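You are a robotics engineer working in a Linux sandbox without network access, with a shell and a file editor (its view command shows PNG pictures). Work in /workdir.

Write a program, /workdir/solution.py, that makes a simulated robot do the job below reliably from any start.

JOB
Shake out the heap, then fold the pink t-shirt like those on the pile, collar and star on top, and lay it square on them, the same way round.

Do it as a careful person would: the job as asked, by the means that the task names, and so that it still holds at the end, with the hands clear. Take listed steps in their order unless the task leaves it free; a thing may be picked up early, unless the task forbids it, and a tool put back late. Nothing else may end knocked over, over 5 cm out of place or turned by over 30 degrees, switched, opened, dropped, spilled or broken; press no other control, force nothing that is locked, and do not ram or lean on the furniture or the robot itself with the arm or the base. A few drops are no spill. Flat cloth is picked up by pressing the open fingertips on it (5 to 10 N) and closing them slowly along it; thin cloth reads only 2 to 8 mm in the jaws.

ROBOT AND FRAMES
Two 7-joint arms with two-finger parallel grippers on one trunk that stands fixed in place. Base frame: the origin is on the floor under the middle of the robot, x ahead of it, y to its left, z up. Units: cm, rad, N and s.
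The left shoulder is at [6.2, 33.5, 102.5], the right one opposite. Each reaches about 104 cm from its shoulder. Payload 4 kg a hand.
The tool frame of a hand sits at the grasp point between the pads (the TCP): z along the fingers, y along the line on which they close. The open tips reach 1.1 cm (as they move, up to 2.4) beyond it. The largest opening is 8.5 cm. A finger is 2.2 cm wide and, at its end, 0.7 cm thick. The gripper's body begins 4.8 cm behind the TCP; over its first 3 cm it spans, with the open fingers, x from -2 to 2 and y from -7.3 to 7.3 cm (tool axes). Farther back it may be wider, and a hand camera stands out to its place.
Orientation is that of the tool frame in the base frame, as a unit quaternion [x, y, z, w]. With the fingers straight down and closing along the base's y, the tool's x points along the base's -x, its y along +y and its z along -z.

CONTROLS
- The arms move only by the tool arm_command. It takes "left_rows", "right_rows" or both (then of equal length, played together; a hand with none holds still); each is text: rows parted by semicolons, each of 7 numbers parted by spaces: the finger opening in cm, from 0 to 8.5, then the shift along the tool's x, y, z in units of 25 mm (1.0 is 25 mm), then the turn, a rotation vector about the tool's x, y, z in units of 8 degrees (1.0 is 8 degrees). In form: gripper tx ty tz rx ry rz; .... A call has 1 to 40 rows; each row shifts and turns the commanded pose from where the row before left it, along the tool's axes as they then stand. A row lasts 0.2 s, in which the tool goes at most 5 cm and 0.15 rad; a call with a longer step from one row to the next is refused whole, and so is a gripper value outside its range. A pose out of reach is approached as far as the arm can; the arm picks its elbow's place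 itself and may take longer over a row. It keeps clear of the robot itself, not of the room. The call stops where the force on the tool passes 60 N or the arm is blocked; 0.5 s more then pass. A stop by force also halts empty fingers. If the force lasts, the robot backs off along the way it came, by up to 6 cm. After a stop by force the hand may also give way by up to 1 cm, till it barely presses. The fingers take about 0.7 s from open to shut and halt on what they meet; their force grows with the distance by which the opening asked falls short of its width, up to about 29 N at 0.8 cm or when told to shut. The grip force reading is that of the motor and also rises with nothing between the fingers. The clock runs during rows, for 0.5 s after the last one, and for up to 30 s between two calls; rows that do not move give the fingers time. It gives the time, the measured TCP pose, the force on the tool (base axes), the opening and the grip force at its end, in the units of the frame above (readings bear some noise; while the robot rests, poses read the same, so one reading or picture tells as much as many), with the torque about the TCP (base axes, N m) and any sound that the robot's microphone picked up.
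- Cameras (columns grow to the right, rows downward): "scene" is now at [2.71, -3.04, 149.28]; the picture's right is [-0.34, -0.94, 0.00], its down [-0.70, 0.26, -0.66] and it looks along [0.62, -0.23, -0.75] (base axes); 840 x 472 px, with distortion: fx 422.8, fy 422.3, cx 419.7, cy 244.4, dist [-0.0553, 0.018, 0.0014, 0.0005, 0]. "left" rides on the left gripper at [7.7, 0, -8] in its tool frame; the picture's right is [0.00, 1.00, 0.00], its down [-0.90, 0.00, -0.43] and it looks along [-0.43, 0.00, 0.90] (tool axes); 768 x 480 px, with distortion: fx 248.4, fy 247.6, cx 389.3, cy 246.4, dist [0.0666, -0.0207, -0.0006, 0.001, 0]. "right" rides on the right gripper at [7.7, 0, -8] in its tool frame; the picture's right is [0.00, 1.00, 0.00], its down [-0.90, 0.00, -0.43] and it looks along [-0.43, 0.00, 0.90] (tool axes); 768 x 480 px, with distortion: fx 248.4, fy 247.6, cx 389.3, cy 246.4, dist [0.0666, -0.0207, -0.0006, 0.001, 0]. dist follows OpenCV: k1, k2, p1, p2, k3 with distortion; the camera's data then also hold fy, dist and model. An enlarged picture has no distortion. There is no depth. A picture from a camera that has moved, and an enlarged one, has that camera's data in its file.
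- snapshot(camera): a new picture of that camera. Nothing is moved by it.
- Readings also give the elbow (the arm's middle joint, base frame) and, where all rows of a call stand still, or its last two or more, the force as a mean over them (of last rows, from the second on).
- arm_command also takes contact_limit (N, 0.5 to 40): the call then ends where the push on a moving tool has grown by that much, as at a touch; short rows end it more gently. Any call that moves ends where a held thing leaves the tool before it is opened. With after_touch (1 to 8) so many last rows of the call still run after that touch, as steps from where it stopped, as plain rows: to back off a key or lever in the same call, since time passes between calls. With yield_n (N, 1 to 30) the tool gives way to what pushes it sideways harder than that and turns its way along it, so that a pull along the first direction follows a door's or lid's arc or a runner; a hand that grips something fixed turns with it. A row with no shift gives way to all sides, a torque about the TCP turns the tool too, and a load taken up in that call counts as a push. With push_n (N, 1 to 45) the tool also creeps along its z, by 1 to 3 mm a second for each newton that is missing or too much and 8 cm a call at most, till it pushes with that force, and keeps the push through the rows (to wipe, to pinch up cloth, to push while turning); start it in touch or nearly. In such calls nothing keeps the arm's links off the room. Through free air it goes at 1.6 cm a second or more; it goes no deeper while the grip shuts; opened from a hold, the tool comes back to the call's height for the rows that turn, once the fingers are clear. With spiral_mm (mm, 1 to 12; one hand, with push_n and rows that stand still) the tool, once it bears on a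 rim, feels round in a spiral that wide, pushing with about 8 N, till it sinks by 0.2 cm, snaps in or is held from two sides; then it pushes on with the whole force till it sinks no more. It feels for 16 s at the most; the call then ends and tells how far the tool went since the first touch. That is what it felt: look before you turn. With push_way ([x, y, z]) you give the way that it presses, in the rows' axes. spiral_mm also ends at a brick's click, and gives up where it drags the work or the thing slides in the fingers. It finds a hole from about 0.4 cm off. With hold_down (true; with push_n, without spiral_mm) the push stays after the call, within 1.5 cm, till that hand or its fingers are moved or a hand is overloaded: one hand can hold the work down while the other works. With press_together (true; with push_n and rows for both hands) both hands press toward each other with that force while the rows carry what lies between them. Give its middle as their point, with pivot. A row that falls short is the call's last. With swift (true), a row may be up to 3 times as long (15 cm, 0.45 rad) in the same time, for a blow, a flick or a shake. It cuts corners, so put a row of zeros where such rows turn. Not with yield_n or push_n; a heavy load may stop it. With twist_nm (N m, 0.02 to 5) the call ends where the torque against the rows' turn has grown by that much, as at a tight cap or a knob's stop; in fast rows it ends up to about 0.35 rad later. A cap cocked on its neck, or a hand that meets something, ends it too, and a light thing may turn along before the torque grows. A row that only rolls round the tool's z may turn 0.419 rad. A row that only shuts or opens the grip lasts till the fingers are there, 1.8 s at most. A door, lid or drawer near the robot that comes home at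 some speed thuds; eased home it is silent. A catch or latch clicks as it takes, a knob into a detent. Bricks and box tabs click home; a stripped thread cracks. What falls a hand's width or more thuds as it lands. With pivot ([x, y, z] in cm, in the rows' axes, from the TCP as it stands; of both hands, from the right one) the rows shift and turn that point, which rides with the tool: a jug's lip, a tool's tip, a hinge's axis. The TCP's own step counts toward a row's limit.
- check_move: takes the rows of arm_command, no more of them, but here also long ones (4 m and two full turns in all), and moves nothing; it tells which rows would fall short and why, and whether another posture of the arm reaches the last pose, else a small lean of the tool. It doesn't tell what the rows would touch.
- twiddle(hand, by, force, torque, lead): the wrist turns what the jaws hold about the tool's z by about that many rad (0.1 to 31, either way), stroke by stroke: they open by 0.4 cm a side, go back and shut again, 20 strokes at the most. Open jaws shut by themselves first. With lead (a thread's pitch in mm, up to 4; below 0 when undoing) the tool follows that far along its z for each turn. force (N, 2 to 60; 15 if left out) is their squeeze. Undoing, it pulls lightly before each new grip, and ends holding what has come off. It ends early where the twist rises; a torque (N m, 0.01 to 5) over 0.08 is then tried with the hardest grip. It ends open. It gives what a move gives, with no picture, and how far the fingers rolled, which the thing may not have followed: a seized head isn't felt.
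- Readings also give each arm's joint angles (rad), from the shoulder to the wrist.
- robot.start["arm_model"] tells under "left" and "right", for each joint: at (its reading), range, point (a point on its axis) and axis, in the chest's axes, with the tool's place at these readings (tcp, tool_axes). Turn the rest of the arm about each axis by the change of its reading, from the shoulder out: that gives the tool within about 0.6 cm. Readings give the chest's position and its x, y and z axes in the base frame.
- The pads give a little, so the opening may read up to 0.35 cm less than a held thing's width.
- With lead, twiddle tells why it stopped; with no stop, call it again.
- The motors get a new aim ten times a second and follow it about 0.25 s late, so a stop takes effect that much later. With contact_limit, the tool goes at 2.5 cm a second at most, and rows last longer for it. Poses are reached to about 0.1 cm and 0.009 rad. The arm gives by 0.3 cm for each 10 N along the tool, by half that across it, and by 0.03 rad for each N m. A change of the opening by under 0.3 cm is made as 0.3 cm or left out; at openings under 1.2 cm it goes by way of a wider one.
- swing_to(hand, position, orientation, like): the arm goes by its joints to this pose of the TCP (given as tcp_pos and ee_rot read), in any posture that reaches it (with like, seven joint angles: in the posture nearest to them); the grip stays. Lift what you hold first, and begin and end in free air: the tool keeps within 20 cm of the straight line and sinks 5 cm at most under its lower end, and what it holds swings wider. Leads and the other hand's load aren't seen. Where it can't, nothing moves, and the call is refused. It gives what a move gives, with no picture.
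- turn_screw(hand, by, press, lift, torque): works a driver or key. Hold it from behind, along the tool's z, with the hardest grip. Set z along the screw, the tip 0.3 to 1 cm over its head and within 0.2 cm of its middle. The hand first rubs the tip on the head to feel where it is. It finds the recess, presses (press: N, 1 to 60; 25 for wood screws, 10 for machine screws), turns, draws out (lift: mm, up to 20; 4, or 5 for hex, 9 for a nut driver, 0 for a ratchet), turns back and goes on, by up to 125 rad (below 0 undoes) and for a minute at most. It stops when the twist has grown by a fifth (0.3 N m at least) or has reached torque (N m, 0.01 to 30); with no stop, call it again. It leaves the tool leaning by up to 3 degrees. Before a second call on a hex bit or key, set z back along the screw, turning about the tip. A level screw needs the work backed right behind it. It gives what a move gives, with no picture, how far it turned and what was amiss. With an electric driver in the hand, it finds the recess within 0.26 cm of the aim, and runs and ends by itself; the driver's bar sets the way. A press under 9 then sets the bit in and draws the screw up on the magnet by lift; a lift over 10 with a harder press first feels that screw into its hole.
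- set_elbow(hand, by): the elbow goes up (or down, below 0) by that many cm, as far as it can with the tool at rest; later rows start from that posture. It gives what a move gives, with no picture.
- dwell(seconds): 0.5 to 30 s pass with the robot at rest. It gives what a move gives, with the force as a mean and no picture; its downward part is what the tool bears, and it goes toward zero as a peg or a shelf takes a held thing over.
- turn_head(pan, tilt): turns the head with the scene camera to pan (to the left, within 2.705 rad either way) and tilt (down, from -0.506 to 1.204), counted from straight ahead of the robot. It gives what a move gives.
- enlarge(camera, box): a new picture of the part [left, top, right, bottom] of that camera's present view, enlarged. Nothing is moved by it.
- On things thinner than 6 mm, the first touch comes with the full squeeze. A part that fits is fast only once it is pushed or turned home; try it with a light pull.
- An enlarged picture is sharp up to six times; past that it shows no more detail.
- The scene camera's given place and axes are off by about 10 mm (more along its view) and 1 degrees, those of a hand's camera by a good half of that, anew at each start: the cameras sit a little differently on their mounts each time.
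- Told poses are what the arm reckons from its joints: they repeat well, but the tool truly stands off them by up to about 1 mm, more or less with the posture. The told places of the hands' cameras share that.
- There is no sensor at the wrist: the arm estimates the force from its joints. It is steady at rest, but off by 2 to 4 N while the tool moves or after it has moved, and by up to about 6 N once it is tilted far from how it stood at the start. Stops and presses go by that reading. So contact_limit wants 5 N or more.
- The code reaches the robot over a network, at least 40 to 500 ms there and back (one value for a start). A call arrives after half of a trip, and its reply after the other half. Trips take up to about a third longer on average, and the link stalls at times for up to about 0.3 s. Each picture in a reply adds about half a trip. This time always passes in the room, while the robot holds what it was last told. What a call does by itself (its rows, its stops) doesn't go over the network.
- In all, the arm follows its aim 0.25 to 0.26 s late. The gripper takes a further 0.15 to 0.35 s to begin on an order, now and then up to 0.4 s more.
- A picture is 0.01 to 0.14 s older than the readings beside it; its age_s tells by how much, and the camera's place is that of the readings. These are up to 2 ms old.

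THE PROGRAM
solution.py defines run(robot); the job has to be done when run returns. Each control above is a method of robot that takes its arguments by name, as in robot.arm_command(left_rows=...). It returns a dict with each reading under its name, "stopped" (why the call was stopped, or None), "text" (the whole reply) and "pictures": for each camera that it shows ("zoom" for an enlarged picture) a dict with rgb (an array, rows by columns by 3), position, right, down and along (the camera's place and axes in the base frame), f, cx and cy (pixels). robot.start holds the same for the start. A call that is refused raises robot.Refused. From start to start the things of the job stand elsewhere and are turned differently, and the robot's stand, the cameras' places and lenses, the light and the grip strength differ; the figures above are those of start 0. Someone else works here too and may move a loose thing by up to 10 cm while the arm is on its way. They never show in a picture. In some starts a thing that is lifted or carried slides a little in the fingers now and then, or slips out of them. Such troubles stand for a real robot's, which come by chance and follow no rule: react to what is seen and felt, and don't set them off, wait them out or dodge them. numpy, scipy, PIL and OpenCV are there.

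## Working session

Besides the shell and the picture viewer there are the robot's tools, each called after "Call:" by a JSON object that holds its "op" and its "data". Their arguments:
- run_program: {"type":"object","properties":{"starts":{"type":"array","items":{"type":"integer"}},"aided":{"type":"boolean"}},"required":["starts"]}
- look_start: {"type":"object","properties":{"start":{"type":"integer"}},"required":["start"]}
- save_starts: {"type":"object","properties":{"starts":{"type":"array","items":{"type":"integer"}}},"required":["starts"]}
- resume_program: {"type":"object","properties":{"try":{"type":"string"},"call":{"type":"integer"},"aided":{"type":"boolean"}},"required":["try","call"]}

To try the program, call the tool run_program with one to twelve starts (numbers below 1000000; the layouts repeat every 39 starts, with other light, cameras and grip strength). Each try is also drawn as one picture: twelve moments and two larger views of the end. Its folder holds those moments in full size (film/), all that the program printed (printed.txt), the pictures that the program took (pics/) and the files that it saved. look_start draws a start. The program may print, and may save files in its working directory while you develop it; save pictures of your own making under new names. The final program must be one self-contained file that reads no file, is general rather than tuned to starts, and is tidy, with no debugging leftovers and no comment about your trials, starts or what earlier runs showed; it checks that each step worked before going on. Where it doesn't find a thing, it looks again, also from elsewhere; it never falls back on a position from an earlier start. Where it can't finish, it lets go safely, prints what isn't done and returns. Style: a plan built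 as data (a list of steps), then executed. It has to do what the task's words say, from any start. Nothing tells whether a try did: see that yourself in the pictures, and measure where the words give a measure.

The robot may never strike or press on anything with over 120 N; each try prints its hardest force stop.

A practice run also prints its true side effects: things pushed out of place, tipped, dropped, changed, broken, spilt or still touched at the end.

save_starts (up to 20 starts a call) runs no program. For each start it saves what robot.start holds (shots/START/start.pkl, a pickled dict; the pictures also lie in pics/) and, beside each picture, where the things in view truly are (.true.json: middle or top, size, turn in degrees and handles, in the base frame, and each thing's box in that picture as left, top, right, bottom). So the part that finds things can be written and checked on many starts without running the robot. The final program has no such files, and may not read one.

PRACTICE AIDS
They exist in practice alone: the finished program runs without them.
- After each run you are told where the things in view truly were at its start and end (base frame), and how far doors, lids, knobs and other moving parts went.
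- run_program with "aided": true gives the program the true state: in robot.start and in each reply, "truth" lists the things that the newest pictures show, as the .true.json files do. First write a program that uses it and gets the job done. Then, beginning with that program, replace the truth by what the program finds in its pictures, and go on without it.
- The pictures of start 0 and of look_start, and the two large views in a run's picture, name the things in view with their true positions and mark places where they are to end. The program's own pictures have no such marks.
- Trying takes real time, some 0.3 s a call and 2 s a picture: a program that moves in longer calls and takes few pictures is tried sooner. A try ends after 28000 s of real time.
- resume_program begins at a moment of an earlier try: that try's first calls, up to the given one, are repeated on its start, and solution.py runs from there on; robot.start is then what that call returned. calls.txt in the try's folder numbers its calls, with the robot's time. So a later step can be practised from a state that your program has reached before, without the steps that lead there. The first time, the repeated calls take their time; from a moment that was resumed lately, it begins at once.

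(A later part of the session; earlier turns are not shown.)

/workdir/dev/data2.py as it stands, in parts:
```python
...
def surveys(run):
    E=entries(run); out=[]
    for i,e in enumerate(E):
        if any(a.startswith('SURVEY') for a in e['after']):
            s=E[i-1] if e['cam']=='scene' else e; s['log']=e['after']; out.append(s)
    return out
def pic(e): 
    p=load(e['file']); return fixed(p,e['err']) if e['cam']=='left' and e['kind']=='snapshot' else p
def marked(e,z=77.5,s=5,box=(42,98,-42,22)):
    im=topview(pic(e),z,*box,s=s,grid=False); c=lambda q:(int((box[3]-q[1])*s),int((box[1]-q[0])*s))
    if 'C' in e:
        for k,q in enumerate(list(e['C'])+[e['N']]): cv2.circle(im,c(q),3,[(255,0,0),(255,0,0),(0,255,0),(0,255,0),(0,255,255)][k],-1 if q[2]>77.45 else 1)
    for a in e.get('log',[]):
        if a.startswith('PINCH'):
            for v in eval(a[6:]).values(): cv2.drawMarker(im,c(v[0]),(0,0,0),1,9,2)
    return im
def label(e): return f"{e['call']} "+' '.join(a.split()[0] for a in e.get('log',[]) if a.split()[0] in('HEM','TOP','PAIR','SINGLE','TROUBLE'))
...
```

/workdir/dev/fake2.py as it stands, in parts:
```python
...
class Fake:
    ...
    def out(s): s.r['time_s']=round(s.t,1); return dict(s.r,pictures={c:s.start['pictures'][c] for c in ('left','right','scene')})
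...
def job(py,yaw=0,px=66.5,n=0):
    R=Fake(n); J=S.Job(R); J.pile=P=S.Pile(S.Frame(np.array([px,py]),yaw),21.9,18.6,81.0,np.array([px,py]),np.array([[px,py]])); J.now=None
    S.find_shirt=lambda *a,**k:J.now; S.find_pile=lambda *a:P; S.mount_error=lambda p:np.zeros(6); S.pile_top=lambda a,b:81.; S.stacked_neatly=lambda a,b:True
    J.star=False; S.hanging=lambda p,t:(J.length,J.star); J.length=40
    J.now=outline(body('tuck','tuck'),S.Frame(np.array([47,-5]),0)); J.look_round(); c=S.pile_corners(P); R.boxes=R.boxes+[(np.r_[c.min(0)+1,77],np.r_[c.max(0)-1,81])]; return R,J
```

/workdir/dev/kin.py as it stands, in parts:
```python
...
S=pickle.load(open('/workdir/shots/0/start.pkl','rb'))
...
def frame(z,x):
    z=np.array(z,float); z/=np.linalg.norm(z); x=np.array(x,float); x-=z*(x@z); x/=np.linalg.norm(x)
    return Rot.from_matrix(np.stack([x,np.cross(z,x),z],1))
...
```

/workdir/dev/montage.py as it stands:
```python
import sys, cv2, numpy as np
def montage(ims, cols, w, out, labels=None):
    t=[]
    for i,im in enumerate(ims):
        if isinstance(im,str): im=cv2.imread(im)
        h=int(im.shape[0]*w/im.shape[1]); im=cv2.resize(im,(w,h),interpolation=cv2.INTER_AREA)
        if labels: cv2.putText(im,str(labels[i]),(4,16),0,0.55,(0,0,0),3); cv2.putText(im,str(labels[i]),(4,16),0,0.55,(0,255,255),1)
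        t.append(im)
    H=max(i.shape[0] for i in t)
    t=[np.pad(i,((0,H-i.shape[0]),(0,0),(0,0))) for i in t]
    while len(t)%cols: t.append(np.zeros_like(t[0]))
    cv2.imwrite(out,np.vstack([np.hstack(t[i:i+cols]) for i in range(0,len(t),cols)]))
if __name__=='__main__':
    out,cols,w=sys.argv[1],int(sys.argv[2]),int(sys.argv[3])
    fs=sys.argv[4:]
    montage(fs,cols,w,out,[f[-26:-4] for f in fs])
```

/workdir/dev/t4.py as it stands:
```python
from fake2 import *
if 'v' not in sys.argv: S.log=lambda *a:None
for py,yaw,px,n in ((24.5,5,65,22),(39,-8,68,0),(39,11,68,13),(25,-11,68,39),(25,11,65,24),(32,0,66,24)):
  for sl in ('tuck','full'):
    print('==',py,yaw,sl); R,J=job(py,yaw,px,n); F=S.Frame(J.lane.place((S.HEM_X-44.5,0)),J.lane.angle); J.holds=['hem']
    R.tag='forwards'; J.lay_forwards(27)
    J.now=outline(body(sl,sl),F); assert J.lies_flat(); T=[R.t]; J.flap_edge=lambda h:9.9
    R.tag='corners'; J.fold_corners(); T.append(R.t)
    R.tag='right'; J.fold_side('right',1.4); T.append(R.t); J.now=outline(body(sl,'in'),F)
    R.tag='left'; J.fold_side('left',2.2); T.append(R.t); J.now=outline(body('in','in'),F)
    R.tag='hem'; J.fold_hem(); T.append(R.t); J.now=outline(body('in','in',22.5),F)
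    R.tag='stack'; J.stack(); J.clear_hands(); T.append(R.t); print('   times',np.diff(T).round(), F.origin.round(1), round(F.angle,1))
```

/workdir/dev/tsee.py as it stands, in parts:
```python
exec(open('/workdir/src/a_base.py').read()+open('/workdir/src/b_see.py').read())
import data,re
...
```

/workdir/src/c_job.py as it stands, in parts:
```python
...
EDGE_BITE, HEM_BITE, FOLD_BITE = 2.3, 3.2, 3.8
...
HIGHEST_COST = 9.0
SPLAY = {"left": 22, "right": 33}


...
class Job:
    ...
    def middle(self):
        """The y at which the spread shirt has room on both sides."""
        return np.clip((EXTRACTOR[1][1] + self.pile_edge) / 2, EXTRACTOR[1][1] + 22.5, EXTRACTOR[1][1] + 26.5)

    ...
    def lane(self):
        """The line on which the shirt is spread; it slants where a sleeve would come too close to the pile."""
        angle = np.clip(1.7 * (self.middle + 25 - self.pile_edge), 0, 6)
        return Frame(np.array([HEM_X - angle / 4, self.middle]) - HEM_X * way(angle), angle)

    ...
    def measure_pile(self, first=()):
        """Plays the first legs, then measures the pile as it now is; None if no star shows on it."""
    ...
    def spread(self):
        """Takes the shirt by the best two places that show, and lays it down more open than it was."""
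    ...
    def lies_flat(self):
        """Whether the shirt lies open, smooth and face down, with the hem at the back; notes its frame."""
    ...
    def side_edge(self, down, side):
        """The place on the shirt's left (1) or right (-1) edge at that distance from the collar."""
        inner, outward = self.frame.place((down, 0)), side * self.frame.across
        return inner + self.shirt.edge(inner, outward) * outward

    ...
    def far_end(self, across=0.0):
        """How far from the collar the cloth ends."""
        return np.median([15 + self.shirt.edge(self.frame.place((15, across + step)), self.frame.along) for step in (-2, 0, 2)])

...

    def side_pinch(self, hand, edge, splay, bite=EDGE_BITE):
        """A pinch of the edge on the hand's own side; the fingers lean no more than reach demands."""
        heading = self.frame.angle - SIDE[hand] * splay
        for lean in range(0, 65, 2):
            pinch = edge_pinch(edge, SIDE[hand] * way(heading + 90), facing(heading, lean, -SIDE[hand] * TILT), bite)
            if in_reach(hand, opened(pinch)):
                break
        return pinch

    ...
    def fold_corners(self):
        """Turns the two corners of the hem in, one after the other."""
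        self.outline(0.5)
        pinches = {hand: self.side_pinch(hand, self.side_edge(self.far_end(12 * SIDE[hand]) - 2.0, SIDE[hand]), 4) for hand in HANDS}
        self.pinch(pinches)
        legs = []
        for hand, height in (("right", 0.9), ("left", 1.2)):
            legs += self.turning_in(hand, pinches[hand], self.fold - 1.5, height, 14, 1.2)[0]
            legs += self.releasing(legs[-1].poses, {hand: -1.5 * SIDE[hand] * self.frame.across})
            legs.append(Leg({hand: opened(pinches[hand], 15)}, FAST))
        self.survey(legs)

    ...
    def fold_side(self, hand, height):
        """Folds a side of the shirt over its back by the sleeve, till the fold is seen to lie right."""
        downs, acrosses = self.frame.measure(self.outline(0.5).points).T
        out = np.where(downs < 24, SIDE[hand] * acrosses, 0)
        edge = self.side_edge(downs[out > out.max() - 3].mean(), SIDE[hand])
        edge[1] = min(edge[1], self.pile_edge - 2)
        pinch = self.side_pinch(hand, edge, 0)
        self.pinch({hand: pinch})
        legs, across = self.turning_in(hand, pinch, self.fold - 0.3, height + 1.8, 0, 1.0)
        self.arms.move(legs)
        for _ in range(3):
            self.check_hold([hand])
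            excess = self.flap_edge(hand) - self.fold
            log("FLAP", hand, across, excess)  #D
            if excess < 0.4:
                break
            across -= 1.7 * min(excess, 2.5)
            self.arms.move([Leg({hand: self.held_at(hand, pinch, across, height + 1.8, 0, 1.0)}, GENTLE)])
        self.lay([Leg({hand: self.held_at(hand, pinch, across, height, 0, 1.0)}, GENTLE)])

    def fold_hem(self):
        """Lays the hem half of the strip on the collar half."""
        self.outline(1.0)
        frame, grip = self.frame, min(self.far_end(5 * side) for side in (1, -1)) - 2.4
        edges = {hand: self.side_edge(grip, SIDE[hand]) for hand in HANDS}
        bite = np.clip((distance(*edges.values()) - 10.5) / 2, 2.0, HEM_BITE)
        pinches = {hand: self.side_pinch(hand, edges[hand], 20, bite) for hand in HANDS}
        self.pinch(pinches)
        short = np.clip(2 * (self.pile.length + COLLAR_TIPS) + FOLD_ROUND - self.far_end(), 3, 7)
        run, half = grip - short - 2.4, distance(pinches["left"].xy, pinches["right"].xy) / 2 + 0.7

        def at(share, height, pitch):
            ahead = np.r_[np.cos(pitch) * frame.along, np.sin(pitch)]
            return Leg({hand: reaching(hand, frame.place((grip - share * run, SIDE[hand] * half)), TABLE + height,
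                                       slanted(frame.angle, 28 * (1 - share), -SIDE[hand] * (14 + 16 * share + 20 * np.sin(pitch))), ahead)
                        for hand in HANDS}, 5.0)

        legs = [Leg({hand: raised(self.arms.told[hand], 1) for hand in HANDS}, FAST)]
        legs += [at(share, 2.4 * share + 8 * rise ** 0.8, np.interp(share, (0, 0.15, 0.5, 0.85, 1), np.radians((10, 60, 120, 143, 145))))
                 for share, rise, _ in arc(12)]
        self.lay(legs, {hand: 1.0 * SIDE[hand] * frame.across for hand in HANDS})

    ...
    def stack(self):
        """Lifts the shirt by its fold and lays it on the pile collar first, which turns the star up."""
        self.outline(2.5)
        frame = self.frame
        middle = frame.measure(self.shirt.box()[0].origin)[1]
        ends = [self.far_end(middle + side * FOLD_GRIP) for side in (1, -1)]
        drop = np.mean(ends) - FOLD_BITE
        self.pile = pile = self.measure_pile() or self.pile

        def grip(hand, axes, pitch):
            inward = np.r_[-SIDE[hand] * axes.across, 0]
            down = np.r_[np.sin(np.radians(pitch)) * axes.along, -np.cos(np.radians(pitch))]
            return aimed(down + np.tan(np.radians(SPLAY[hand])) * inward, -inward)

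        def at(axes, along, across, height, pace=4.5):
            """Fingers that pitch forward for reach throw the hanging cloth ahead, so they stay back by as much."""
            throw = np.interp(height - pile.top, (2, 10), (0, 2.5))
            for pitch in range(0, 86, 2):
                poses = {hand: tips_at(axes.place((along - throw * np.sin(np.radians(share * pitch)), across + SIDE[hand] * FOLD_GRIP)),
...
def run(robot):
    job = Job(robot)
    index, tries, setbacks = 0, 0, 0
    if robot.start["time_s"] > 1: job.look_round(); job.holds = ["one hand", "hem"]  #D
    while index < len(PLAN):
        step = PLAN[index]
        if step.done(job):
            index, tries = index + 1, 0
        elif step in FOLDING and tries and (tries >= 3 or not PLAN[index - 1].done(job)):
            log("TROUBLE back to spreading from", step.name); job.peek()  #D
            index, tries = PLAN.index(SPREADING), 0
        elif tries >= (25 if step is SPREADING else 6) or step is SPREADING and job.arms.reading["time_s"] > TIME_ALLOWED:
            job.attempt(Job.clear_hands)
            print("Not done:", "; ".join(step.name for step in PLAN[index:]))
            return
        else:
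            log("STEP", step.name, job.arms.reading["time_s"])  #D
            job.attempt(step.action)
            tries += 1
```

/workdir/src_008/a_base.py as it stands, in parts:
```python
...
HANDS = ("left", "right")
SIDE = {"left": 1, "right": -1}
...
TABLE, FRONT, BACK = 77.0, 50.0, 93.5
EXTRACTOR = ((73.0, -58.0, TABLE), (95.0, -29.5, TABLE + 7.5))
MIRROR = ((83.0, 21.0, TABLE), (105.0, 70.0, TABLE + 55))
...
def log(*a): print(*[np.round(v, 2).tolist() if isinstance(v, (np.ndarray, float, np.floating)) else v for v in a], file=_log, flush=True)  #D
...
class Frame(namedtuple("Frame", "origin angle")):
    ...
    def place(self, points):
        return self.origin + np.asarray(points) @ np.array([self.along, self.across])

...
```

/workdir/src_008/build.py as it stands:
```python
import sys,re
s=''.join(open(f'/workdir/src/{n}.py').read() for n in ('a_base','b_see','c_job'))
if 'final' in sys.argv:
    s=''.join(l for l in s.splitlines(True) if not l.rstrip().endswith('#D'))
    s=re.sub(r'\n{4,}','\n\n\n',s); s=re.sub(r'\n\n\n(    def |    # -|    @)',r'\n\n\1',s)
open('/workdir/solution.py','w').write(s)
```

View /workdir/view/a.png

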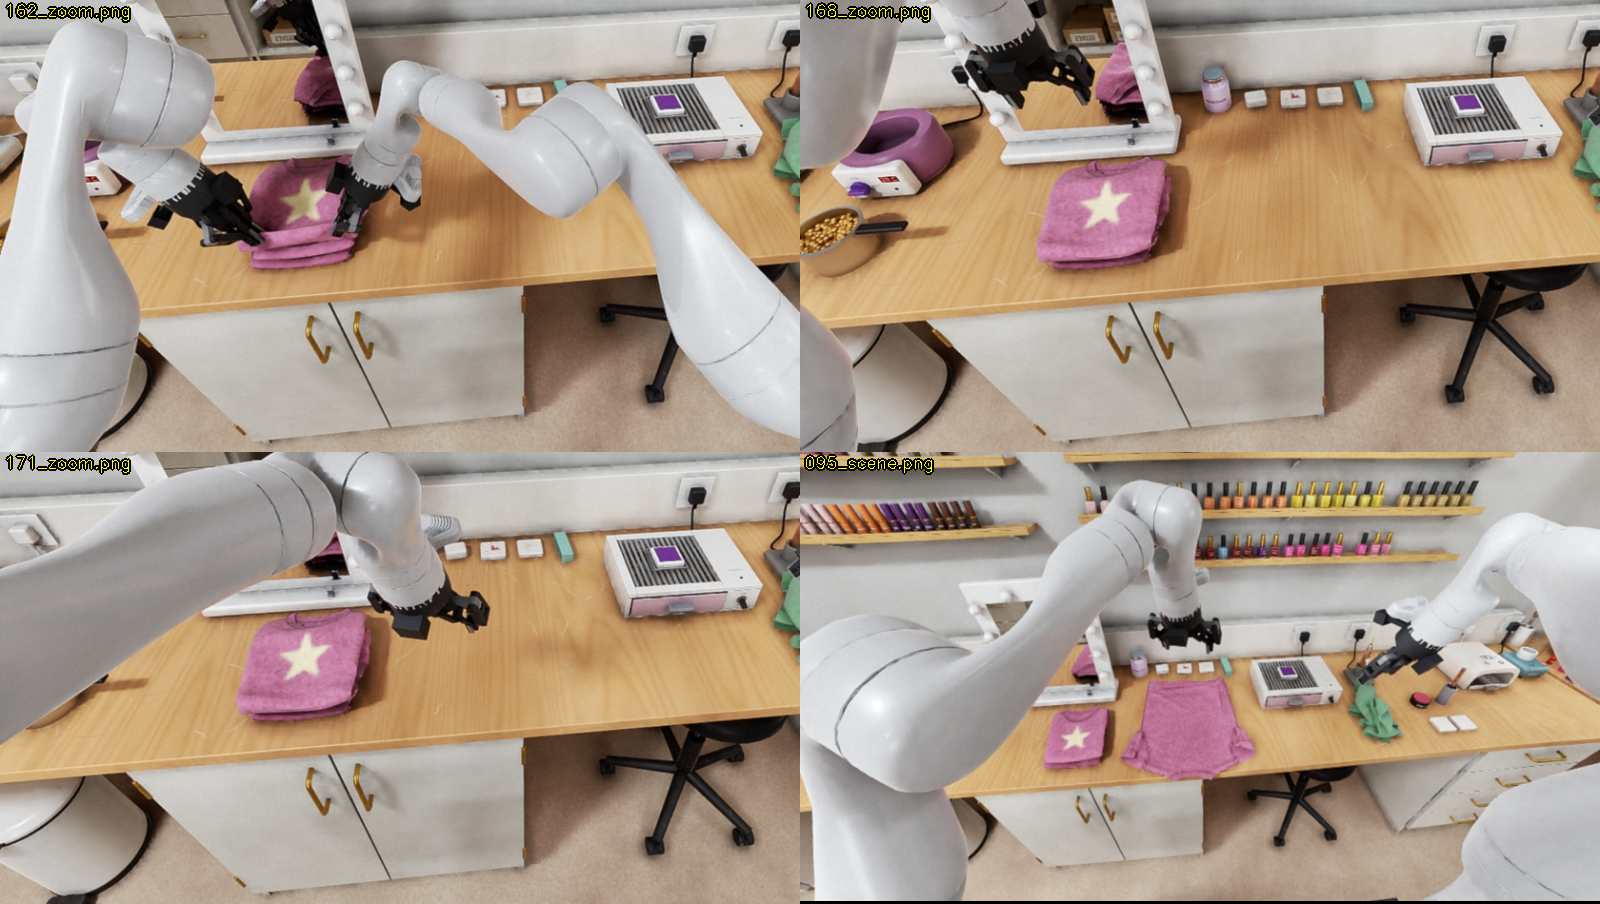

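```bash
cd /workdir; python - <<'E'
s=open('src/c_job.py').read()
def rep(a,b,n=1):
    global s
    assert s.count(a)==n,(a,s.count(a)); s=s.replace(a,b)
rep("EXTRACTOR[1][1] + 22.5, EXTRACTOR[1][1] + 26.5)","EXTRACTOR[1][1] + 24, EXTRACTOR[1][1] + 26.5)")
rep("angle = np.clip(1.7 * (self.middle + 25 - self.pile_edge), 0, 6)","angle = np.clip(1.5 * (self.middle + 23.5 - self.pile_edge), 0, 8)")
rep("def side_pinch(self, hand, edge, splay, bite=EDGE_BITE):","def side_pinch(self, hand, edge, heading, bite=EDGE_BITE):")
rep("        heading = self.frame.angle - SIDE[hand] * splay\n","")
rep("""        pinches = {hand: self.side_pinch(hand, self.side_edge(self.far_end(12 * SIDE[hand]) - 2.0, SIDE[hand]), 4) for hand in HANDS}
""","""        pinches = {hand: self.side_pinch(hand, self.side_edge(self.far_end(12 * SIDE[hand]) - 2.0, SIDE[hand]), heading)
                   for hand, heading in zip(HANDS, (-9, 1))}
""")
rep("pinch = self.side_pinch(hand, edge, 0)","pinch = self.side_pinch(hand, edge, self.frame.angle)")
rep("self.side_pinch(hand, edges[hand], 20, bite)","self.side_pinch(hand, edges[hand], frame.angle - 20 * SIDE[hand], bite)")
rep('SPLAY = {"left": 22, "right": 33}\n','')
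rep("""        self.pile = pile = self.measure_pile() or self.pile
""","""        self.pile = pile = self.measure_pile() or self.pile
        by_extractor = frame.place((drop, middle))[1] < EXTRACTOR[1][1] + 21.5
        splay = dict(zip(HANDS, (32, 12) if by_extractor else (22, 33)))
""")
rep("SPLAY[hand]","splay[hand]")
rep("index, tries, setbacks = 0, 0, 0","index, tries = 0, 0")
open('src/c_job.py','w').write(s)
s=open('src/a_base.py').read()
rep("EXTRACTOR = ((73.0, -58.0, TABLE), (95.0, -29.5, TABLE + 7.5))","EXTRACTOR = ((73.5, -58.0, TABLE), (95.0, -29.5, TABLE + 7))")
open('src/a_base.py','w').write(s)
s=open('dev/t4.py').read()
rep("((24.5,5,65,22),(39,-8,68,0),(39,11,68,13),(25,-11,68,39),(25,11,65,24),(32,0,66,24))","((22.5,0,65.5,22),(39,-8,68,0),(39,11,68,13),(25,-11,68,39),(23.4,5,66,24),(26,7,67,24),(28,0,66,24))")
rep("('tuck','full')","('full',)")
open('dev/t4.py','w').write(s)
E
python src/build.py; cd dev; python t4.py
```

```text
== 22.5 0 full
   !!! corners gap 3.3 12 [85.0, 8.0, 80.0] [86.0, -6.0, 81.0]
   !!! hem gap 2.7 14 [85.0, 1.0, 80.0] [87.0, -13.0, 80.0]
   !!! hem wrist 0.16 left 26 [50.0, -2.0, 82.0] [-0.19, 0.98, -0.85, 1.87, 0.12, 0.16, 2.19]
   !!! hem gap 2.7 0 [85.0, 1.0, 81.0] [87.0, -13.0, 81.0]
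   !!! hem q7 2.86 right 32 [53.0, -21.0, 83.0] [-0.66, 1.04, -0.9, 1.64, 0.04, 0.84, 2.86]
   times [12. 12. 11. 14. 19.] [ 46.1 -11.7] 8.0
== 39 -8 full
   !!! hem gap 3.0 14 [88.0, 4.0, 80.0] [88.0, -10.0, 80.0]
   !!! hem gap 3.0 0 [88.0, 4.0, 81.0] [88.0, -10.0, 81.0]
   times [12. 12. 12. 14. 20.] [47.7 -3. ] 0.0
== 39 11 full
   !!! hem gap 3.0 14 [88.0, 4.0, 80.0] [88.0, -10.0, 80.0]
   !!! hem gap 3.0 0 [88.0, 4.0, 81.0] [88.0, -10.0, 81.0]
   times [12. 12. 12. 14. 20.] [47.7 -3. ] 0.0
== 25 -11 full
   !!! corners gap 3.2 12 [85.0, 8.0, 80.0] [86.0, -5.0, 81.0]
   !!! hem gap 2.6 14 [85.0, 1.0, 80.0] [87.0, -13.0, 80.0]
   !!! hem wrist 0.19 left 26 [50.0, -1.0, 82.0] [-0.21, 0.99, -0.86, 1.86, 0.12, 0.19, 2.22]
   !!! hem gap 2.6 0 [85.0, 1.0, 81.0] [87.0, -13.0, 81.0]
   !!! stack room 0.1 left 15 [78.0, 31.0, 105.0] [-0.46, 1.02, -0.85, 0.64, 0.04, 1.35, -1.19]
   !!! stack room 0.2 left 0 [77.0, 31.0, 102.0] [-0.45, 1.04, -0.82, 0.65, 0.03, 1.35, -1.19]
   times [12. 12. 11. 14. 19.] [ 46.3 -11. ] 7.1
== 23.4 5 full
   !!! corners gap 3.3 12 [85.0, 8.0, 80.0] [86.0, -6.0, 81.0]
   !!! hem gap 2.7 14 [85.0, 1.0, 80.0] [87.0, -13.0, 80.0]
   !!! hem wrist 0.16 left 26 [50.0, -2.0, 82.0] [-0.19, 0.98, -0.85, 1.87, 0.12, 0.16, 2.19]
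   !!! hem gap 2.7 0 [85.0, 1.0, 81.0] [87.0, -13.0, 81.0]
   !!! hem q7 2.86 right 32 [53.0, -21.0, 83.0] [-0.66, 1.04, -0.9, 1.64, 0.04, 0.84, 2.86]
   times [12. 12. 11. 14. 19.] [ 46.1 -11.7] 8.0
== 26 7 full
   !!! hem gap 2.7 14 [86.0, 1.0, 80.0] [87.0, -13.0, 80.0]
   !!! hem gap 2.7 0 [86.0, 1.0, 81.0] [87.0, -13.0, 81.0]
   times [12. 12. 11. 14. 19.] [46.7 -9.1] 4.6
== 28 0 full
   !!! hem gap 2.9 14 [88.0, 1.0, 80.0] [88.0, -12.0, 80.0]
   !!! hem gap 2.9 0 [88.0, 1.0, 81.0] [88.0, -12.0, 81.0]
   times [12. 12. 11. 14. 19.] [47.7 -5.5] 0.0
```

```bash
cd /workdir/dev; cat > t5.py <<'E'
from fake2 import *
import data2, re
real_find=S.find_shirt; L=[]; S.log=lambda *a:L.append(a)
def one(run):
    ln=[l for l in open(run+'/log.txt') if l.startswith('pile')][0]; v=[float(x) for x in re.findall(r'-?[\d.]+',ln)]
    py,yaw=v[1],(v[2] if len(v)>2 else 0); out=[]
    for e in data2.surveys(run)[1:]:
      p=data2.pic(e)
      for star in (False,True):
        R,J=job(py,yaw); o=real_find(p,J.pile)
        if o is None: break
        J.now=J.shirt=o; J.star=star; R.tag=f"{run[-2:]}:{e['call']}"; L.clear(); t=R.t; J.holds=['one hand','one hand' if len(out)<2 else 'corners']
        flat=J.lies_flat()
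        try: J.spread()
        except S.Trouble as x: print(x)
        kind=[a for a in L if a[0] in('HEM','TOP','PAIR','SINGLE')]
        old=' '.join(a.split()[0] for a in e.get('log',[]) if a.split()[0] in('HEM','TOP','PAIR','SINGLE','TROUBLE'))
        print(R.tag,star,flat,[(a[0],*np.round(a[1:],1).tolist()) for a in kind],round(R.t-t),'| was',old,e.get('open'),[np.round(np.hstack([x for x in a if not isinstance(x,str)]),1).tolist() for a in L if a[0]=='FLAT?' and not star],flush=True)
        out.append(1)
        if kind[-1][0] in('PAIR','SINGLE'): break
for a in sys.argv[1:]: one('/workdir/runs/'+a)
E
nproc; for k in 12 13 14 15 16 17 18 19 20 21 22 23; do echo $k; done | xargs -P 4 -I{} sh -c 'python t5.py 006_start{} > /tmp/t5_{}.txt 2>&1'; cat /tmp/t5_*.txt | cut -c1-210
```

```text
2
   !!! 12:25 room 0.5 left 4 [89.0, 13.0, 119.0] [0.23, 0.77, 0.03, 0.63, -0.07, 0.82, 0.06]
12:25 False False [('PAIR', 44.1)] 16 | was PAIR 0.36 []
12:35 False False [('TOP', 0.5, 0.4)] 15 | was TOP 0.59 []
12:35 True False [('TOP', 0.5, 0.4)] 15 | was TOP 0.59 []
12:45 False False [('HEM', 0.4, 0.0, 1.2)] 16 | was HEM 0.67 [[0.4, 1.5, -25.4, 12.9, 84.8, 32.6, 0.9, -28.2, 13.6, 0.0]]
12:45 True False [('HEM', 0.4, 0.0, 1.2)] 16 | was HEM 0.67 []
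   !!! 12:55 room 0.8 left 9 [91.0, 8.0, 79.0] [0.44, 1.27, 0.27, 0.69, 0.0, 0.54, -0.42]
12:55 False False [('HEM', 0.8, 0.0, 1.5)] 16 | was  0.84 [[0.8, 0.3, 0.0, 1.0, -9.0, 41.5, -0.2, -22.4, 17.3, 19.5]]
   !!! 12:55 room 0.8 left 9 [91.0, 8.0, 79.0] [0.44, 1.27, 0.27, 0.69, 0.0, 0.54, -0.42]
12:55 True False [('HEM', 0.8, 0.0, 1.5)] 16 | was  0.84 []
   !!! 12:67 room 0.5 left 4 [89.0, 13.0, 119.0] [0.23, 0.77, 0.01, 0.63, -0.05, 0.82, 0.05]
12:67 False False [('PAIR', 37.4)] 18 | was  0.66 [[1.5, 15.0, -16.0, -6.5, -102.7, 44.7, 18.7, -27.5, 15.5, 37.4]]
   !!! 12:80 room 0.5 left 4 [89.0, 13.0, 119.0] [0.22, 0.77, -0.0, 0.63, -0.04, 0.82, 0.05]
12:80 False False [('PAIR', 37.4)] 18 | was  0.4 []
12:93 False False [('SINGLE',)] 12 | was  0.24 []
   !!! 13:25 room 0.5 left 4 [89.0, 13.0, 119.0] [0.24, 0.77, 0.03, 0.63, -0.08, 0.82, 0.06]
13:25 False False [('PAIR', 41.3)] 17 | was PAIR 0.36 []
   !!! 13:35 room 0.5 left 4 [89.0, 13.0, 119.0] [0.23, 0.77, 0.03, 0.63, -0.07, 0.82, 0.06]
13:35 False False [('PAIR', 43.0)] 17 | was PAIR 0.59 []
13:41 False False [('PAIR', 24.0)] 16 | was PAIR 0.59 []
   !!! 13:51 room 0.5 left 4 [89.0, 13.0, 119.0] [0.23, 0.77, 0.03, 0.63, -0.07, 0.82, 0.06]
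13:51 False False [('PAIR', 37.6)] 17 | was PAIR 0.59 []
   !!! 13:61 room 0.5 left 4 [89.0, 13.0, 119.0] [0.23, 0.77, 0.02, 0.63, -0.06, 0.82, 0.06]
13:61 False False [('PAIR', 31.2)] 16 | was PAIR 0.56 []
13:71 False False [('TOP', 0.7, 0.5)] 15 | was  0.55 []
13:71 True False [('TOP', 0.7, 0.5)] 15 | was  0.55 []
   !!! 14:25 room 0.5 left 4 [89.0, 13.0, 119.0] [0.23, 0.77, 0.03, 0.63, -0.07, 0.82, 0.06]
14:25 False False [('PAIR', 42.5)] 17 | was PAIR 0.35 []
14:35 False False [('HEM', 0.8, 0.0, 2.6)] 16 | was HEM 0.79 [[0.8, 3.1, -6.2, -5.8, -3.8, 35.2, -0.7, -27.1, 19.8, 0.0]]
14:35 True False [('HEM', 0.8, 0.0, 2.6)] 16 | was HEM 0.79 []
14:45 False False [('HEM', 0.5, 0.0, 1.6)] 16 | was HEM 0.81 []
14:45 True False [('HEM', 0.5, 0.0, 1.6)] 16 | was HEM 0.81 []
   !!! 14:55 room 0.6 left 5 [91.0, 9.0, 83.0] [0.42, 1.22, 0.27, 0.69, 0.0, 0.58, -0.4]
   !!! 14:55 room 0.7 left 0 [91.0, 9.0, 82.0] [0.43, 1.22, 0.27, 0.7, 0.0, 0.57, -0.4]
14:55 False True [('HEM', 0.6, 0.0, 1.5)] 16 | was  0.9 [[0.6, 0.3, -0.8, -0.4, -2.0, 43.2, 0.5, -19.9, 21.2, 29.8]]
   !!! 14:55 room 0.6 left 5 [91.0, 9.0, 83.0] [0.42, 1.22, 0.27, 0.69, 0.0, 0.58, -0.4]
   !!! 14:55 room 0.7 left 0 [91.0, 9.0, 82.0] [0.43, 1.22, 0.27, 0.7, 0.0, 0.57, -0.4]
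14:55 True True [('HEM', 0.6, 0.0, 1.5)] 16 | was  0.9 []
   !!! 14:67 room 0.5 left 4 [89.0, 13.0, 119.0] [0.23, 0.77, 0.02, 0.63, -0.06, 0.82, 0.06]
14:67 False False [('PAIR', 37.7)] 18 | was  0.63 [[1.6, 15.0, -28.2, -4.0, -102.9, 44.7, 20.0, -16.7, 28.0, 0.0]]
   !!! 14:80 room 0.5 left 4 [89.0, 13.0, 119.0] [0.22, 0.77, -0.0, 0.63, -0.04, 0.82, 0.05]
14:80 False False [('PAIR', 37.1)] 18 | was  0.42 []
   !!! 15:25 room 0.5 left 4 [89.0, 13.0, 119.0] [0.24, 0.77, 0.04, 0.63, -0.08, 0.82, 0.06]
15:25 False False [('PAIR', 42.4)] 17 | was PAIR 0.35 []
15:35 False False [('TOP', 0.5, 1.0)] 16 | was TOP 0.63 [[2.1, 15.0, -35.4, 5.8, 171.6, 45.5, 16.9, -17.4, 32.8, 23.5]]
15:35 True False [('TOP', 0.5, 1.0)] 16 | was TOP 0.63 []
15:45 False False [('HEM', 0.5, 0.0, 1.7)] 16 | was HEM 0.68 [[0.5, 1.5, -20.0, 15.3, 70.7, 33.2, 0.2, -27.3, 13.7, 0.0]]
15:45 True False [('HEM', 0.5, 0.0, 1.7)] 16 | was HEM 0.68 []
15:55 False False [('TOP', 0.9, 3.1)] 15 | was TOP 0.85 [[2.0, 0.7, 1.2, -1.6, -13.0, 42.3, -0.2, -22.3, 17.5, 25.2]]
15:55 True False [('TOP', 0.9, 3.1)] 15 | was TOP 0.85 []
15:65 False False [('HEM', 0.4, 0.0, 0.8)] 16 | was HEM 0.76 [[0.4, 7.5, -1.8, -0.7, -4.1, 43.5, 4.9, -16.7, 17.9, 30.9]]
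15:65 True False [('HEM', 0.4, 0.0, 0.8)] 16 | was HEM 0.76 []
15:75 False False [('HEM', 0.4, 0.0, 1.1)] 16 | was  0.83 [[0.4, 0.3, -0.4, -1.3, -8.1, 38.8, 0.3, -22.8, 19.5, 0.0]]
15:75 True False [('HEM', 0.4, 0.0, 1.1)] 16 | was  0.83 []
   !!! 16:25 room 0.5 left 4 [89.0, 13.0, 119.0] [0.24, 0.77, 0.04, 0.63, -0.08, 0.82, 0.06]
16:25 False False [('PAIR', 37.4)] 17 | was PAIR 0.32 []
   !!! 16:35 room 0.5 left 4 [89.0, 13.0, 119.0] [0.23, 0.77, 0.03, 0.63, -0.07, 0.82, 0.06]
16:35 False False [('PAIR', 38.9)] 17 | was PAIR 0.54 []
   !!! 16:45 gap 2.9 5 [71.0, 5.0, 111.0] [60.0, -5.0, 111.0]
   !!! 16:45 room 0.5 left 4 [89.0, 13.0, 119.0] [0.23, 0.77, 0.01, 0.63, -0.06, 0.82, 0.06]
16:45 False False [('PAIR', 25.7)] 17 | was PAIR 0.74 [[1.5, 3.1, -37.3, -6.0, 165.2, 30.3, -2.2, -28.5, 16.0, 0.0]]
   !!! 16:55 room 0.5 left 4 [89.0, 13.0, 119.0] [0.22, 0.77, -0.0, 0.63, -0.04, 0.82, 0.05]
16:55 False False [('PAIR', 29.3)] 16 | was PAIR 0.5 []
   !!! 16:65 room 0.6 right 7 [81.0, -26.0, 79.0] [0.31, 1.24, 0.37, 0.59, -0.03, 1.18, -1.15]
   !!! 16:65 room 0.5 left 4 [89.0, 13.0, 119.0] [0.23, 0.77, 0.02, 0.63, -0.07, 0.82, 0.06]
16:65 False False [('PAIR', 31.8)] 16 | was  0.67 [[1.4, 15.0, -36.8, -5.2, 171.3, 45.5, 17.4, -27.8, 15.5, 0.0]]
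   !!! 17:25 room 0.5 left 4 [89.0, 13.0, 119.0] [0.24, 0.77, 0.04, 0.63, -0.08, 0.82, 0.06]
17:25 False False [('PAIR', 42.1)] 17 | was PAIR 0.44 []
   !!! 17:35 room 0.5 left 4 [89.0, 13.0, 119.0] [0.23, 0.77, 0.03, 0.63, -0.07, 0.82, 0.06]
17:35 False False [('PAIR', 44.5)] 16 | was PAIR 0.54 []
17:45 False False [('TOP', 0.4, 0.9)] 16 | was TOP 0.63 [[1.8, 15.0, -37.5, -13.1, -179.9, 45.5, 16.4, -30.1, 20.4, 23.3]]
17:45 True False [('TOP', 0.4, 0.9)] 15 | was TOP 0.63 []
   !!! 17:55 gap 3.1 4 [74.0, 4.0, 109.0] [62.0, -5.0, 109.0]
17:55 False False [('HEM', 0.7, 0.0, 2.3)] 16 | was HEM 0.66 [[0.7, 1.4, -20.6, 11.2, 69.1, 33.1, -0.1, -29.5, 14.1, 0.0]]
   !!! 17:55 gap 3.1 4 [74.0, 4.0, 109.0] [62.0, -5.0, 109.0]
17:55 True False [('HEM', 0.7, 0.0, 2.3)] 16 | was HEM 0.66 []
17:65 False False [('TOP', 0.9, 0.1)] 15 | was  0.87 [[1.8, 0.7, -1.6, -1.6, 0.5, 42.9, 0.3, -21.6, 19.9, 26.0]]
17:65 True False [('TOP', 0.9, 0.1)] 15 | was  0.87 []
   !!! 18:25 room 0.5 left 4 [89.0, 13.0, 119.0] [0.23, 0.77, 0.03, 0.63, -0.07, 0.82, 0.06]
18:25 False False [('PAIR', 42.6)] 17 | was PAIR 0.34 []
   !!! 18:35 room 0.5 left 4 [89.0, 13.0, 119.0] [0.23, 0.77, 0.03, 0.63, -0.07, 0.82, 0.06]
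18:35 False False [('PAIR', 46.6)] 16 | was PAIR 0.34 []
   !!! 18:45 room 0.1 right 7 [75.0, -27.0, 79.0] [0.07, 1.2, -0.06, 0.63, 0.06, 1.32, 1.56]
18:45 False False [('HEM', 0.8, 0.0, inf), ('HEM', 0.8, 2.5, 7.0)] 16 | was HEM TOP 0.88 [[0.8, 0.8, -28.8, -23.6, -105.6, 41.6, -0.1, -23.4, 19.8, 26.0]]
   !!! 18:45 room 0.1 right 7 [75.0, -27.0, 79.0] [0.07, 1.2, -0.06, 0.63, 0.06, 1.32, 1.56]
18:45 True False [('HEM', 0.8, 0.0, inf), ('HEM', 0.8, 2.5, 7.0)] 16 | was HEM TOP 0.88 []
18:55 False False [('HEM', 0.6, 0.0, 0.5)] 16 | was HEM 0.82 [[0.6, 2.1, -6.2, 2.4, 10.6, 38.9, -1.1, -16.1, 22.1, 0.0]]
18:55 True False [('HEM', 0.6, 0.0, 0.5)] 16 | was HEM 0.82 []
18:65 False True [('HEM', 0.5, 0.0, 1.1)] 16 | was  0.93 [[0.5, 0.2, -1.1, -0.6, -0.1, 43.2, 0.1, -21.2, 21.0, 30.4]]
18:65 True True [('HEM', 0.5, 0.0, 1.1)] 16 | was  0.93 []
   !!! 18:77 room 0.5 left 4 [89.0, 13.0, 119.0] [0.23, 0.77, 0.01, 0.63, -0.05, 0.82, 0.05]
18:77 False False [('PAIR', 37.3)] 18 | was  0.66 [[1.7, 15.0, -17.5, -8.1, -98.6, 44.6, 18.8, -28.2, 15.8, 20.9]]
   !!! 18:90 room 0.5 left 4 [89.0, 13.0, 119.0] [0.22, 0.77, -0.0, 0.63, -0.04, 0.82, 0.05]
18:90 False False [('PAIR', 37.1)] 18 | was  0.42 []
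   !!! 18:97 room 0.5 left 4 [89.0, 13.0, 119.0] [0.22, 0.77, -0.0, 0.63, -0.04, 0.82, 0.05]
18:97 False False [('PAIR', 37.3)] 18 | was  0.41 []
   !!! 19:25 room 0.5 left 4 [89.0, 13.0, 119.0] [0.23, 0.77, 0.03, 0.63, -0.07, 0.82, 0.06]
19:25 False False [('PAIR', 44.1)] 16 | was PAIR 0.38 []
   !!! 19:35 room 0.5 right 8 [84.0, -25.0, 80.0] [0.39, 1.22, 0.46, 0.74, -0.0, 0.9, -0.98]
19:35 False False [('HEM', 0.5, 0.0, inf), ('HEM', 0.5, 2.5, 3.5)] 16 | was HEM 0.88 []
   !!! 19:35 room 0.5 right 8 [84.0, -25.0, 80.0] [0.39, 1.22, 0.46, 0.74, -0.0, 0.9, -0.98]
19:35 True False [('HEM', 0.5, 0.0, inf), ('HEM', 0.5, 2.5, 3.5)] 16 | was HEM 0.88 []
19:45 False False [('HEM', 0.6, 0.0, 1.5)] 16 | was HEM 0.78 []
19:45 True False [('HEM', 0.6, 0.0, 1.5)] 16 | was HEM 0.78 []
   !!! 19:55 room 0.9 right 9 [91.0, -17.0, 79.0] [0.32, 1.24, 0.23, 0.7, -0.01, 0.63, -0.37]
19:55 False False [('HEM', 0.8, 0.0, 1.8)] 16 | was  0.82 [[0.8, 1.5, -0.2, 0.4, 3.5, 41.2, -0.0, -14.7, 23.3, 0.0]]
   !!! 19:55 room 0.9 right 9 [91.0, -17.0, 79.0] [0.32, 1.24, 0.23, 0.7, -0.01, 0.63, -0.37]
19:55 True False [('HEM', 0.8, 0.0, 1.8)] 16 | was  0.82 []
   !!! 20:25 room 0.5 left 4 [89.0, 13.0, 119.0] [0.24, 0.77, 0.04, 0.63, -0.08, 0.82, 0.06]
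20:25 False False [('PAIR', 40.5)] 17 | was PAIR 0.38 []
20:35 False False [('TOP', 0.7, 0.6)] 15 | was TOP 0.54 []
20:35 True False [('TOP', 0.7, 0.6)] 15 | was TOP 0.54 []
20:45 False False [('HEM', 0.6, 0.0, 2.6)] 16 | was HEM 0.61 [[0.6, 1.2, -20.0, 8.9, 68.7, 31.8, -0.6, -24.1, 15.5, 0.0]]
20:45 True False [('HEM', 0.6, 0.0, 2.6)] 16 | was HEM 0.61 []
20:55 False False [('TOP', 0.5, 0.1)] 15 | was TOP 0.86 [[1.7, 0.8, -0.6, 0.6, -1.4, 43.6, 0.3, -23.6, 17.9, 26.9]]
20:55 True False [('TOP', 0.5, 0.1)] 15 | was TOP 0.86 []
20:65 False False [('HEM', 0.8, 0.0, 0.8)] 16 | was  0.86 [[0.8, 0.3, -1.7, -0.3, 2.2, 41.1, 0.2, -19.8, 18.4, 12.6]]
20:65 True False [('HEM', 0.8, 0.0, 0.8)] 16 | was  0.86 []
   !!! 21:25 room 0.5 left 4 [89.0, 13.0, 119.0] [0.24, 0.77, 0.04, 0.63, -0.08, 0.82, 0.06]
21:25 False False [('PAIR', 38.1)] 17 | was PAIR 0.38 []
   !!! 21:35 room 0.5 left 4 [89.0, 13.0, 119.0] [0.23, 0.77, 0.03, 0.63, -0.07, 0.82, 0.06]
21:35 False False [('PAIR', 42.3)] 17 | was PAIR 0.41 []
   !!! 21:45 room 0.9 right 8 [72.0, -24.0, 79.0] [-0.15, 1.16, -0.34, 0.82, -0.03, 1.23, 1.71]
21:45 False False [('HEM', 0.9, 0.0, 1.6)] 16 | was HEM 0.82 [[0.9, 0.6, -29.6, -19.0, -104.1, 39.3, 0.5, -20.0, 22.0, 0.0]]
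   !!! 21:45 room 0.9 right 8 [72.0, -24.0, 79.0] [-0.15, 1.16, -0.34, 0.82, -0.03, 1.23, 1.71]
21:45 True False [('HEM', 0.9, 0.0, 1.6)] 16 | was HEM 0.82 []
   !!! 21:55 gap 2.7 3 [72.0, 8.0, 105.0] [60.0, 1.0, 105.0]
21:55 False False [('HEM', 1.1, 0.0, 1.8)] 16 | was PAIR 0.69 []
   !!! 21:55 gap 2.7 3 [72.0, 8.0, 105.0] [60.0, 1.0, 105.0]
21:55 True False [('HEM', 1.1, 0.0, 1.8)] 16 | was PAIR 0.69 []
21:65 False False [('TOP', 0.7, 0.6)] 15 | was TOP 0.54 []
   !!! 21:65 room 0.8 left 4 [89.0, 13.0, 119.0] [0.24, 0.77, 0.04, 0.62, -0.07, 0.82, 0.06]
21:65 True False [('TOP', 0.7, 0.6)] 15 | was TOP 0.54 []
21:75 False False [('HEM', 0.5, 0.0, 0.5)] 16 | was  0.74 [[0.5, 1.3, -7.1, -2.7, -17.8, 36.3, -0.2, -26.6, 15.0, 0.0]]
21:75 True False [('HEM', 0.5, 0.0, 0.5)] 16 | was  0.74 []
Traceback (most recent call last):
  File "/workdir/dev/t5.py", line 21, in <module>
    for a in sys.argv[1:]: one('/workdir/runs/'+a)
                           ~~~^^^^^^^^^^^^^^^^^^^^
  File "/workdir/dev/t5.py", line 5, in one
    ln=[l for l in open(run+'/log.txt') if l.startswith('pile')][0]; v=[float(x) for x in re.findall(r'-?[\d.]+',ln)]
       ~~~~~~~~~~~~~~~~~~~~~~~~~~~~~~~~~~~~~~~~~~~~~~~~~~~~~~~~~^^^
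IndexError: list index out of range
   !!! 23:25 room 0.5 left 4 [89.0, 13.0, 119.0] [0.24, 0.77, 0.04, 0.63, -0.08, 0.82, 0.06]
23:25 False False [('PAIR', 38.8)] 17 | was PAIR 0.37 []
   !!! 23:35 room 0.5 left 4 [89.0, 13.0, 119.0] [0.23, 0.77, 0.03, 0.63, -0.07, 0.82, 0.06]
23:35 False False [('PAIR', 40.5)] 17 | was PAIR 0.41 []
   !!! 23:45 room 0.5 left 4 [89.0, 13.0, 119.0] [0.23, 0.77, 0.02, 0.63, -0.06, 0.82, 0.06]
23:45 False False [('PAIR', 30.9)] 17 | was PAIR 0.52 []
23:55 False False [('TOP', 0.6, 0.7)] 16 | was TOP 0.71 []
   !!! 23:55 room 0.5 left 4 [89.0, 13.0, 119.0] [0.23, 0.77, 0.03, 0.63, -0.07, 0.82, 0.06]
23:55 True False [('TOP', 0.6, 0.7)] 16 | was TOP 0.71 []
23:65 False False [('HEM', 0.6, 0.0, 0.5)] 16 | was HEM 0.8 [[0.6, 1.5, -5.0, -3.4, 13.1, 38.1, 0.6, -14.7, 31.4, 0.0]]
23:65 True False [('HEM', 0.6, 0.0, 0.5)] 16 | was HEM 0.8 []
23:75 False True [('HEM', 0.3, 0.0, 1.0)] 16 | was  0.88 [[0.3, 0.7, -1.6, 0.2, 0.9, 43.5, 0.5, -20.4, 19.4, 30.4]]
23:75 True True [('HEM', 0.3, 0.0, 1.0)] 16 | was  0.88 []
23:85 False False [('HEM', 1.1, 0.0, 1.1)] 16 | was  0.76 [[1.1, 1.0, -1.6, 0.7, 1.2, 43.2, 0.2, -15.4, 19.0, 26.7]]
23:85 True False [('HEM', 1.1, 0.0, 1.1)] 16 | was  0.76 []
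   !!! 23:96 room 0.5 left 4 [89.0, 13.0, 119.0] [0.23, 0.77, 0.02, 0.63, -0.07, 0.82, 0.06]
23:96 False False [('PAIR', 25.5)] 16 | was  0.74 [[1.5, 15.0, -28.3, -11.4, -92.6, 44.5, 14.6, -16.8, 26.7, 40.3]]
   !!! 23:107 room 0.5 left 4 [89.0, 13.0, 119.0] [0.22, 0.77, -0.0, 0.63, -0.04, 0.82, 0.05]
23:107 False False [('PAIR', 37.0)] 18 | was  0.61 [[1.5, 15.0, -17.7, 11.4, 96.0, 44.6, 21.4, -16.6, 28.1, 18.3]]
   !!! 23:118 room 0.5 left 4 [89.0, 13.0, 119.0] [0.23, 0.77, 0.01, 0.63, -0.05, 0.82, 0.05]
23:118 False False [('PAIR', 36.3)] 18 | was  0.59 [[1.5, 15.0, -28.2, -11.5, -92.0, 44.5, 21.3, -17.0, 26.9, 0.0]]
23:131 False False [('SINGLE',)] 12 | was  0.31 []
```

```bash
cd /workdir/dev; python - <<'E'
from data2 import *
want={12:(45,55),14:(45,55),15:(45,55,65,75),17:(55,65),18:(55,65),19:(45,55),20:(45,55,65),21:(45,55,65,75),23:(65,75)}
ims=[];lab=[]
for k,cs in want.items():
    for e in surveys(f'../runs/006_start{k}'):
        if e['call'] in cs: ims.append(marked(e,s=6)); lab.append(f'{k}:'+label(e))
montage(ims,6,300,'/workdir/view/a.png',lab)
E
```

```text
(no output)
```

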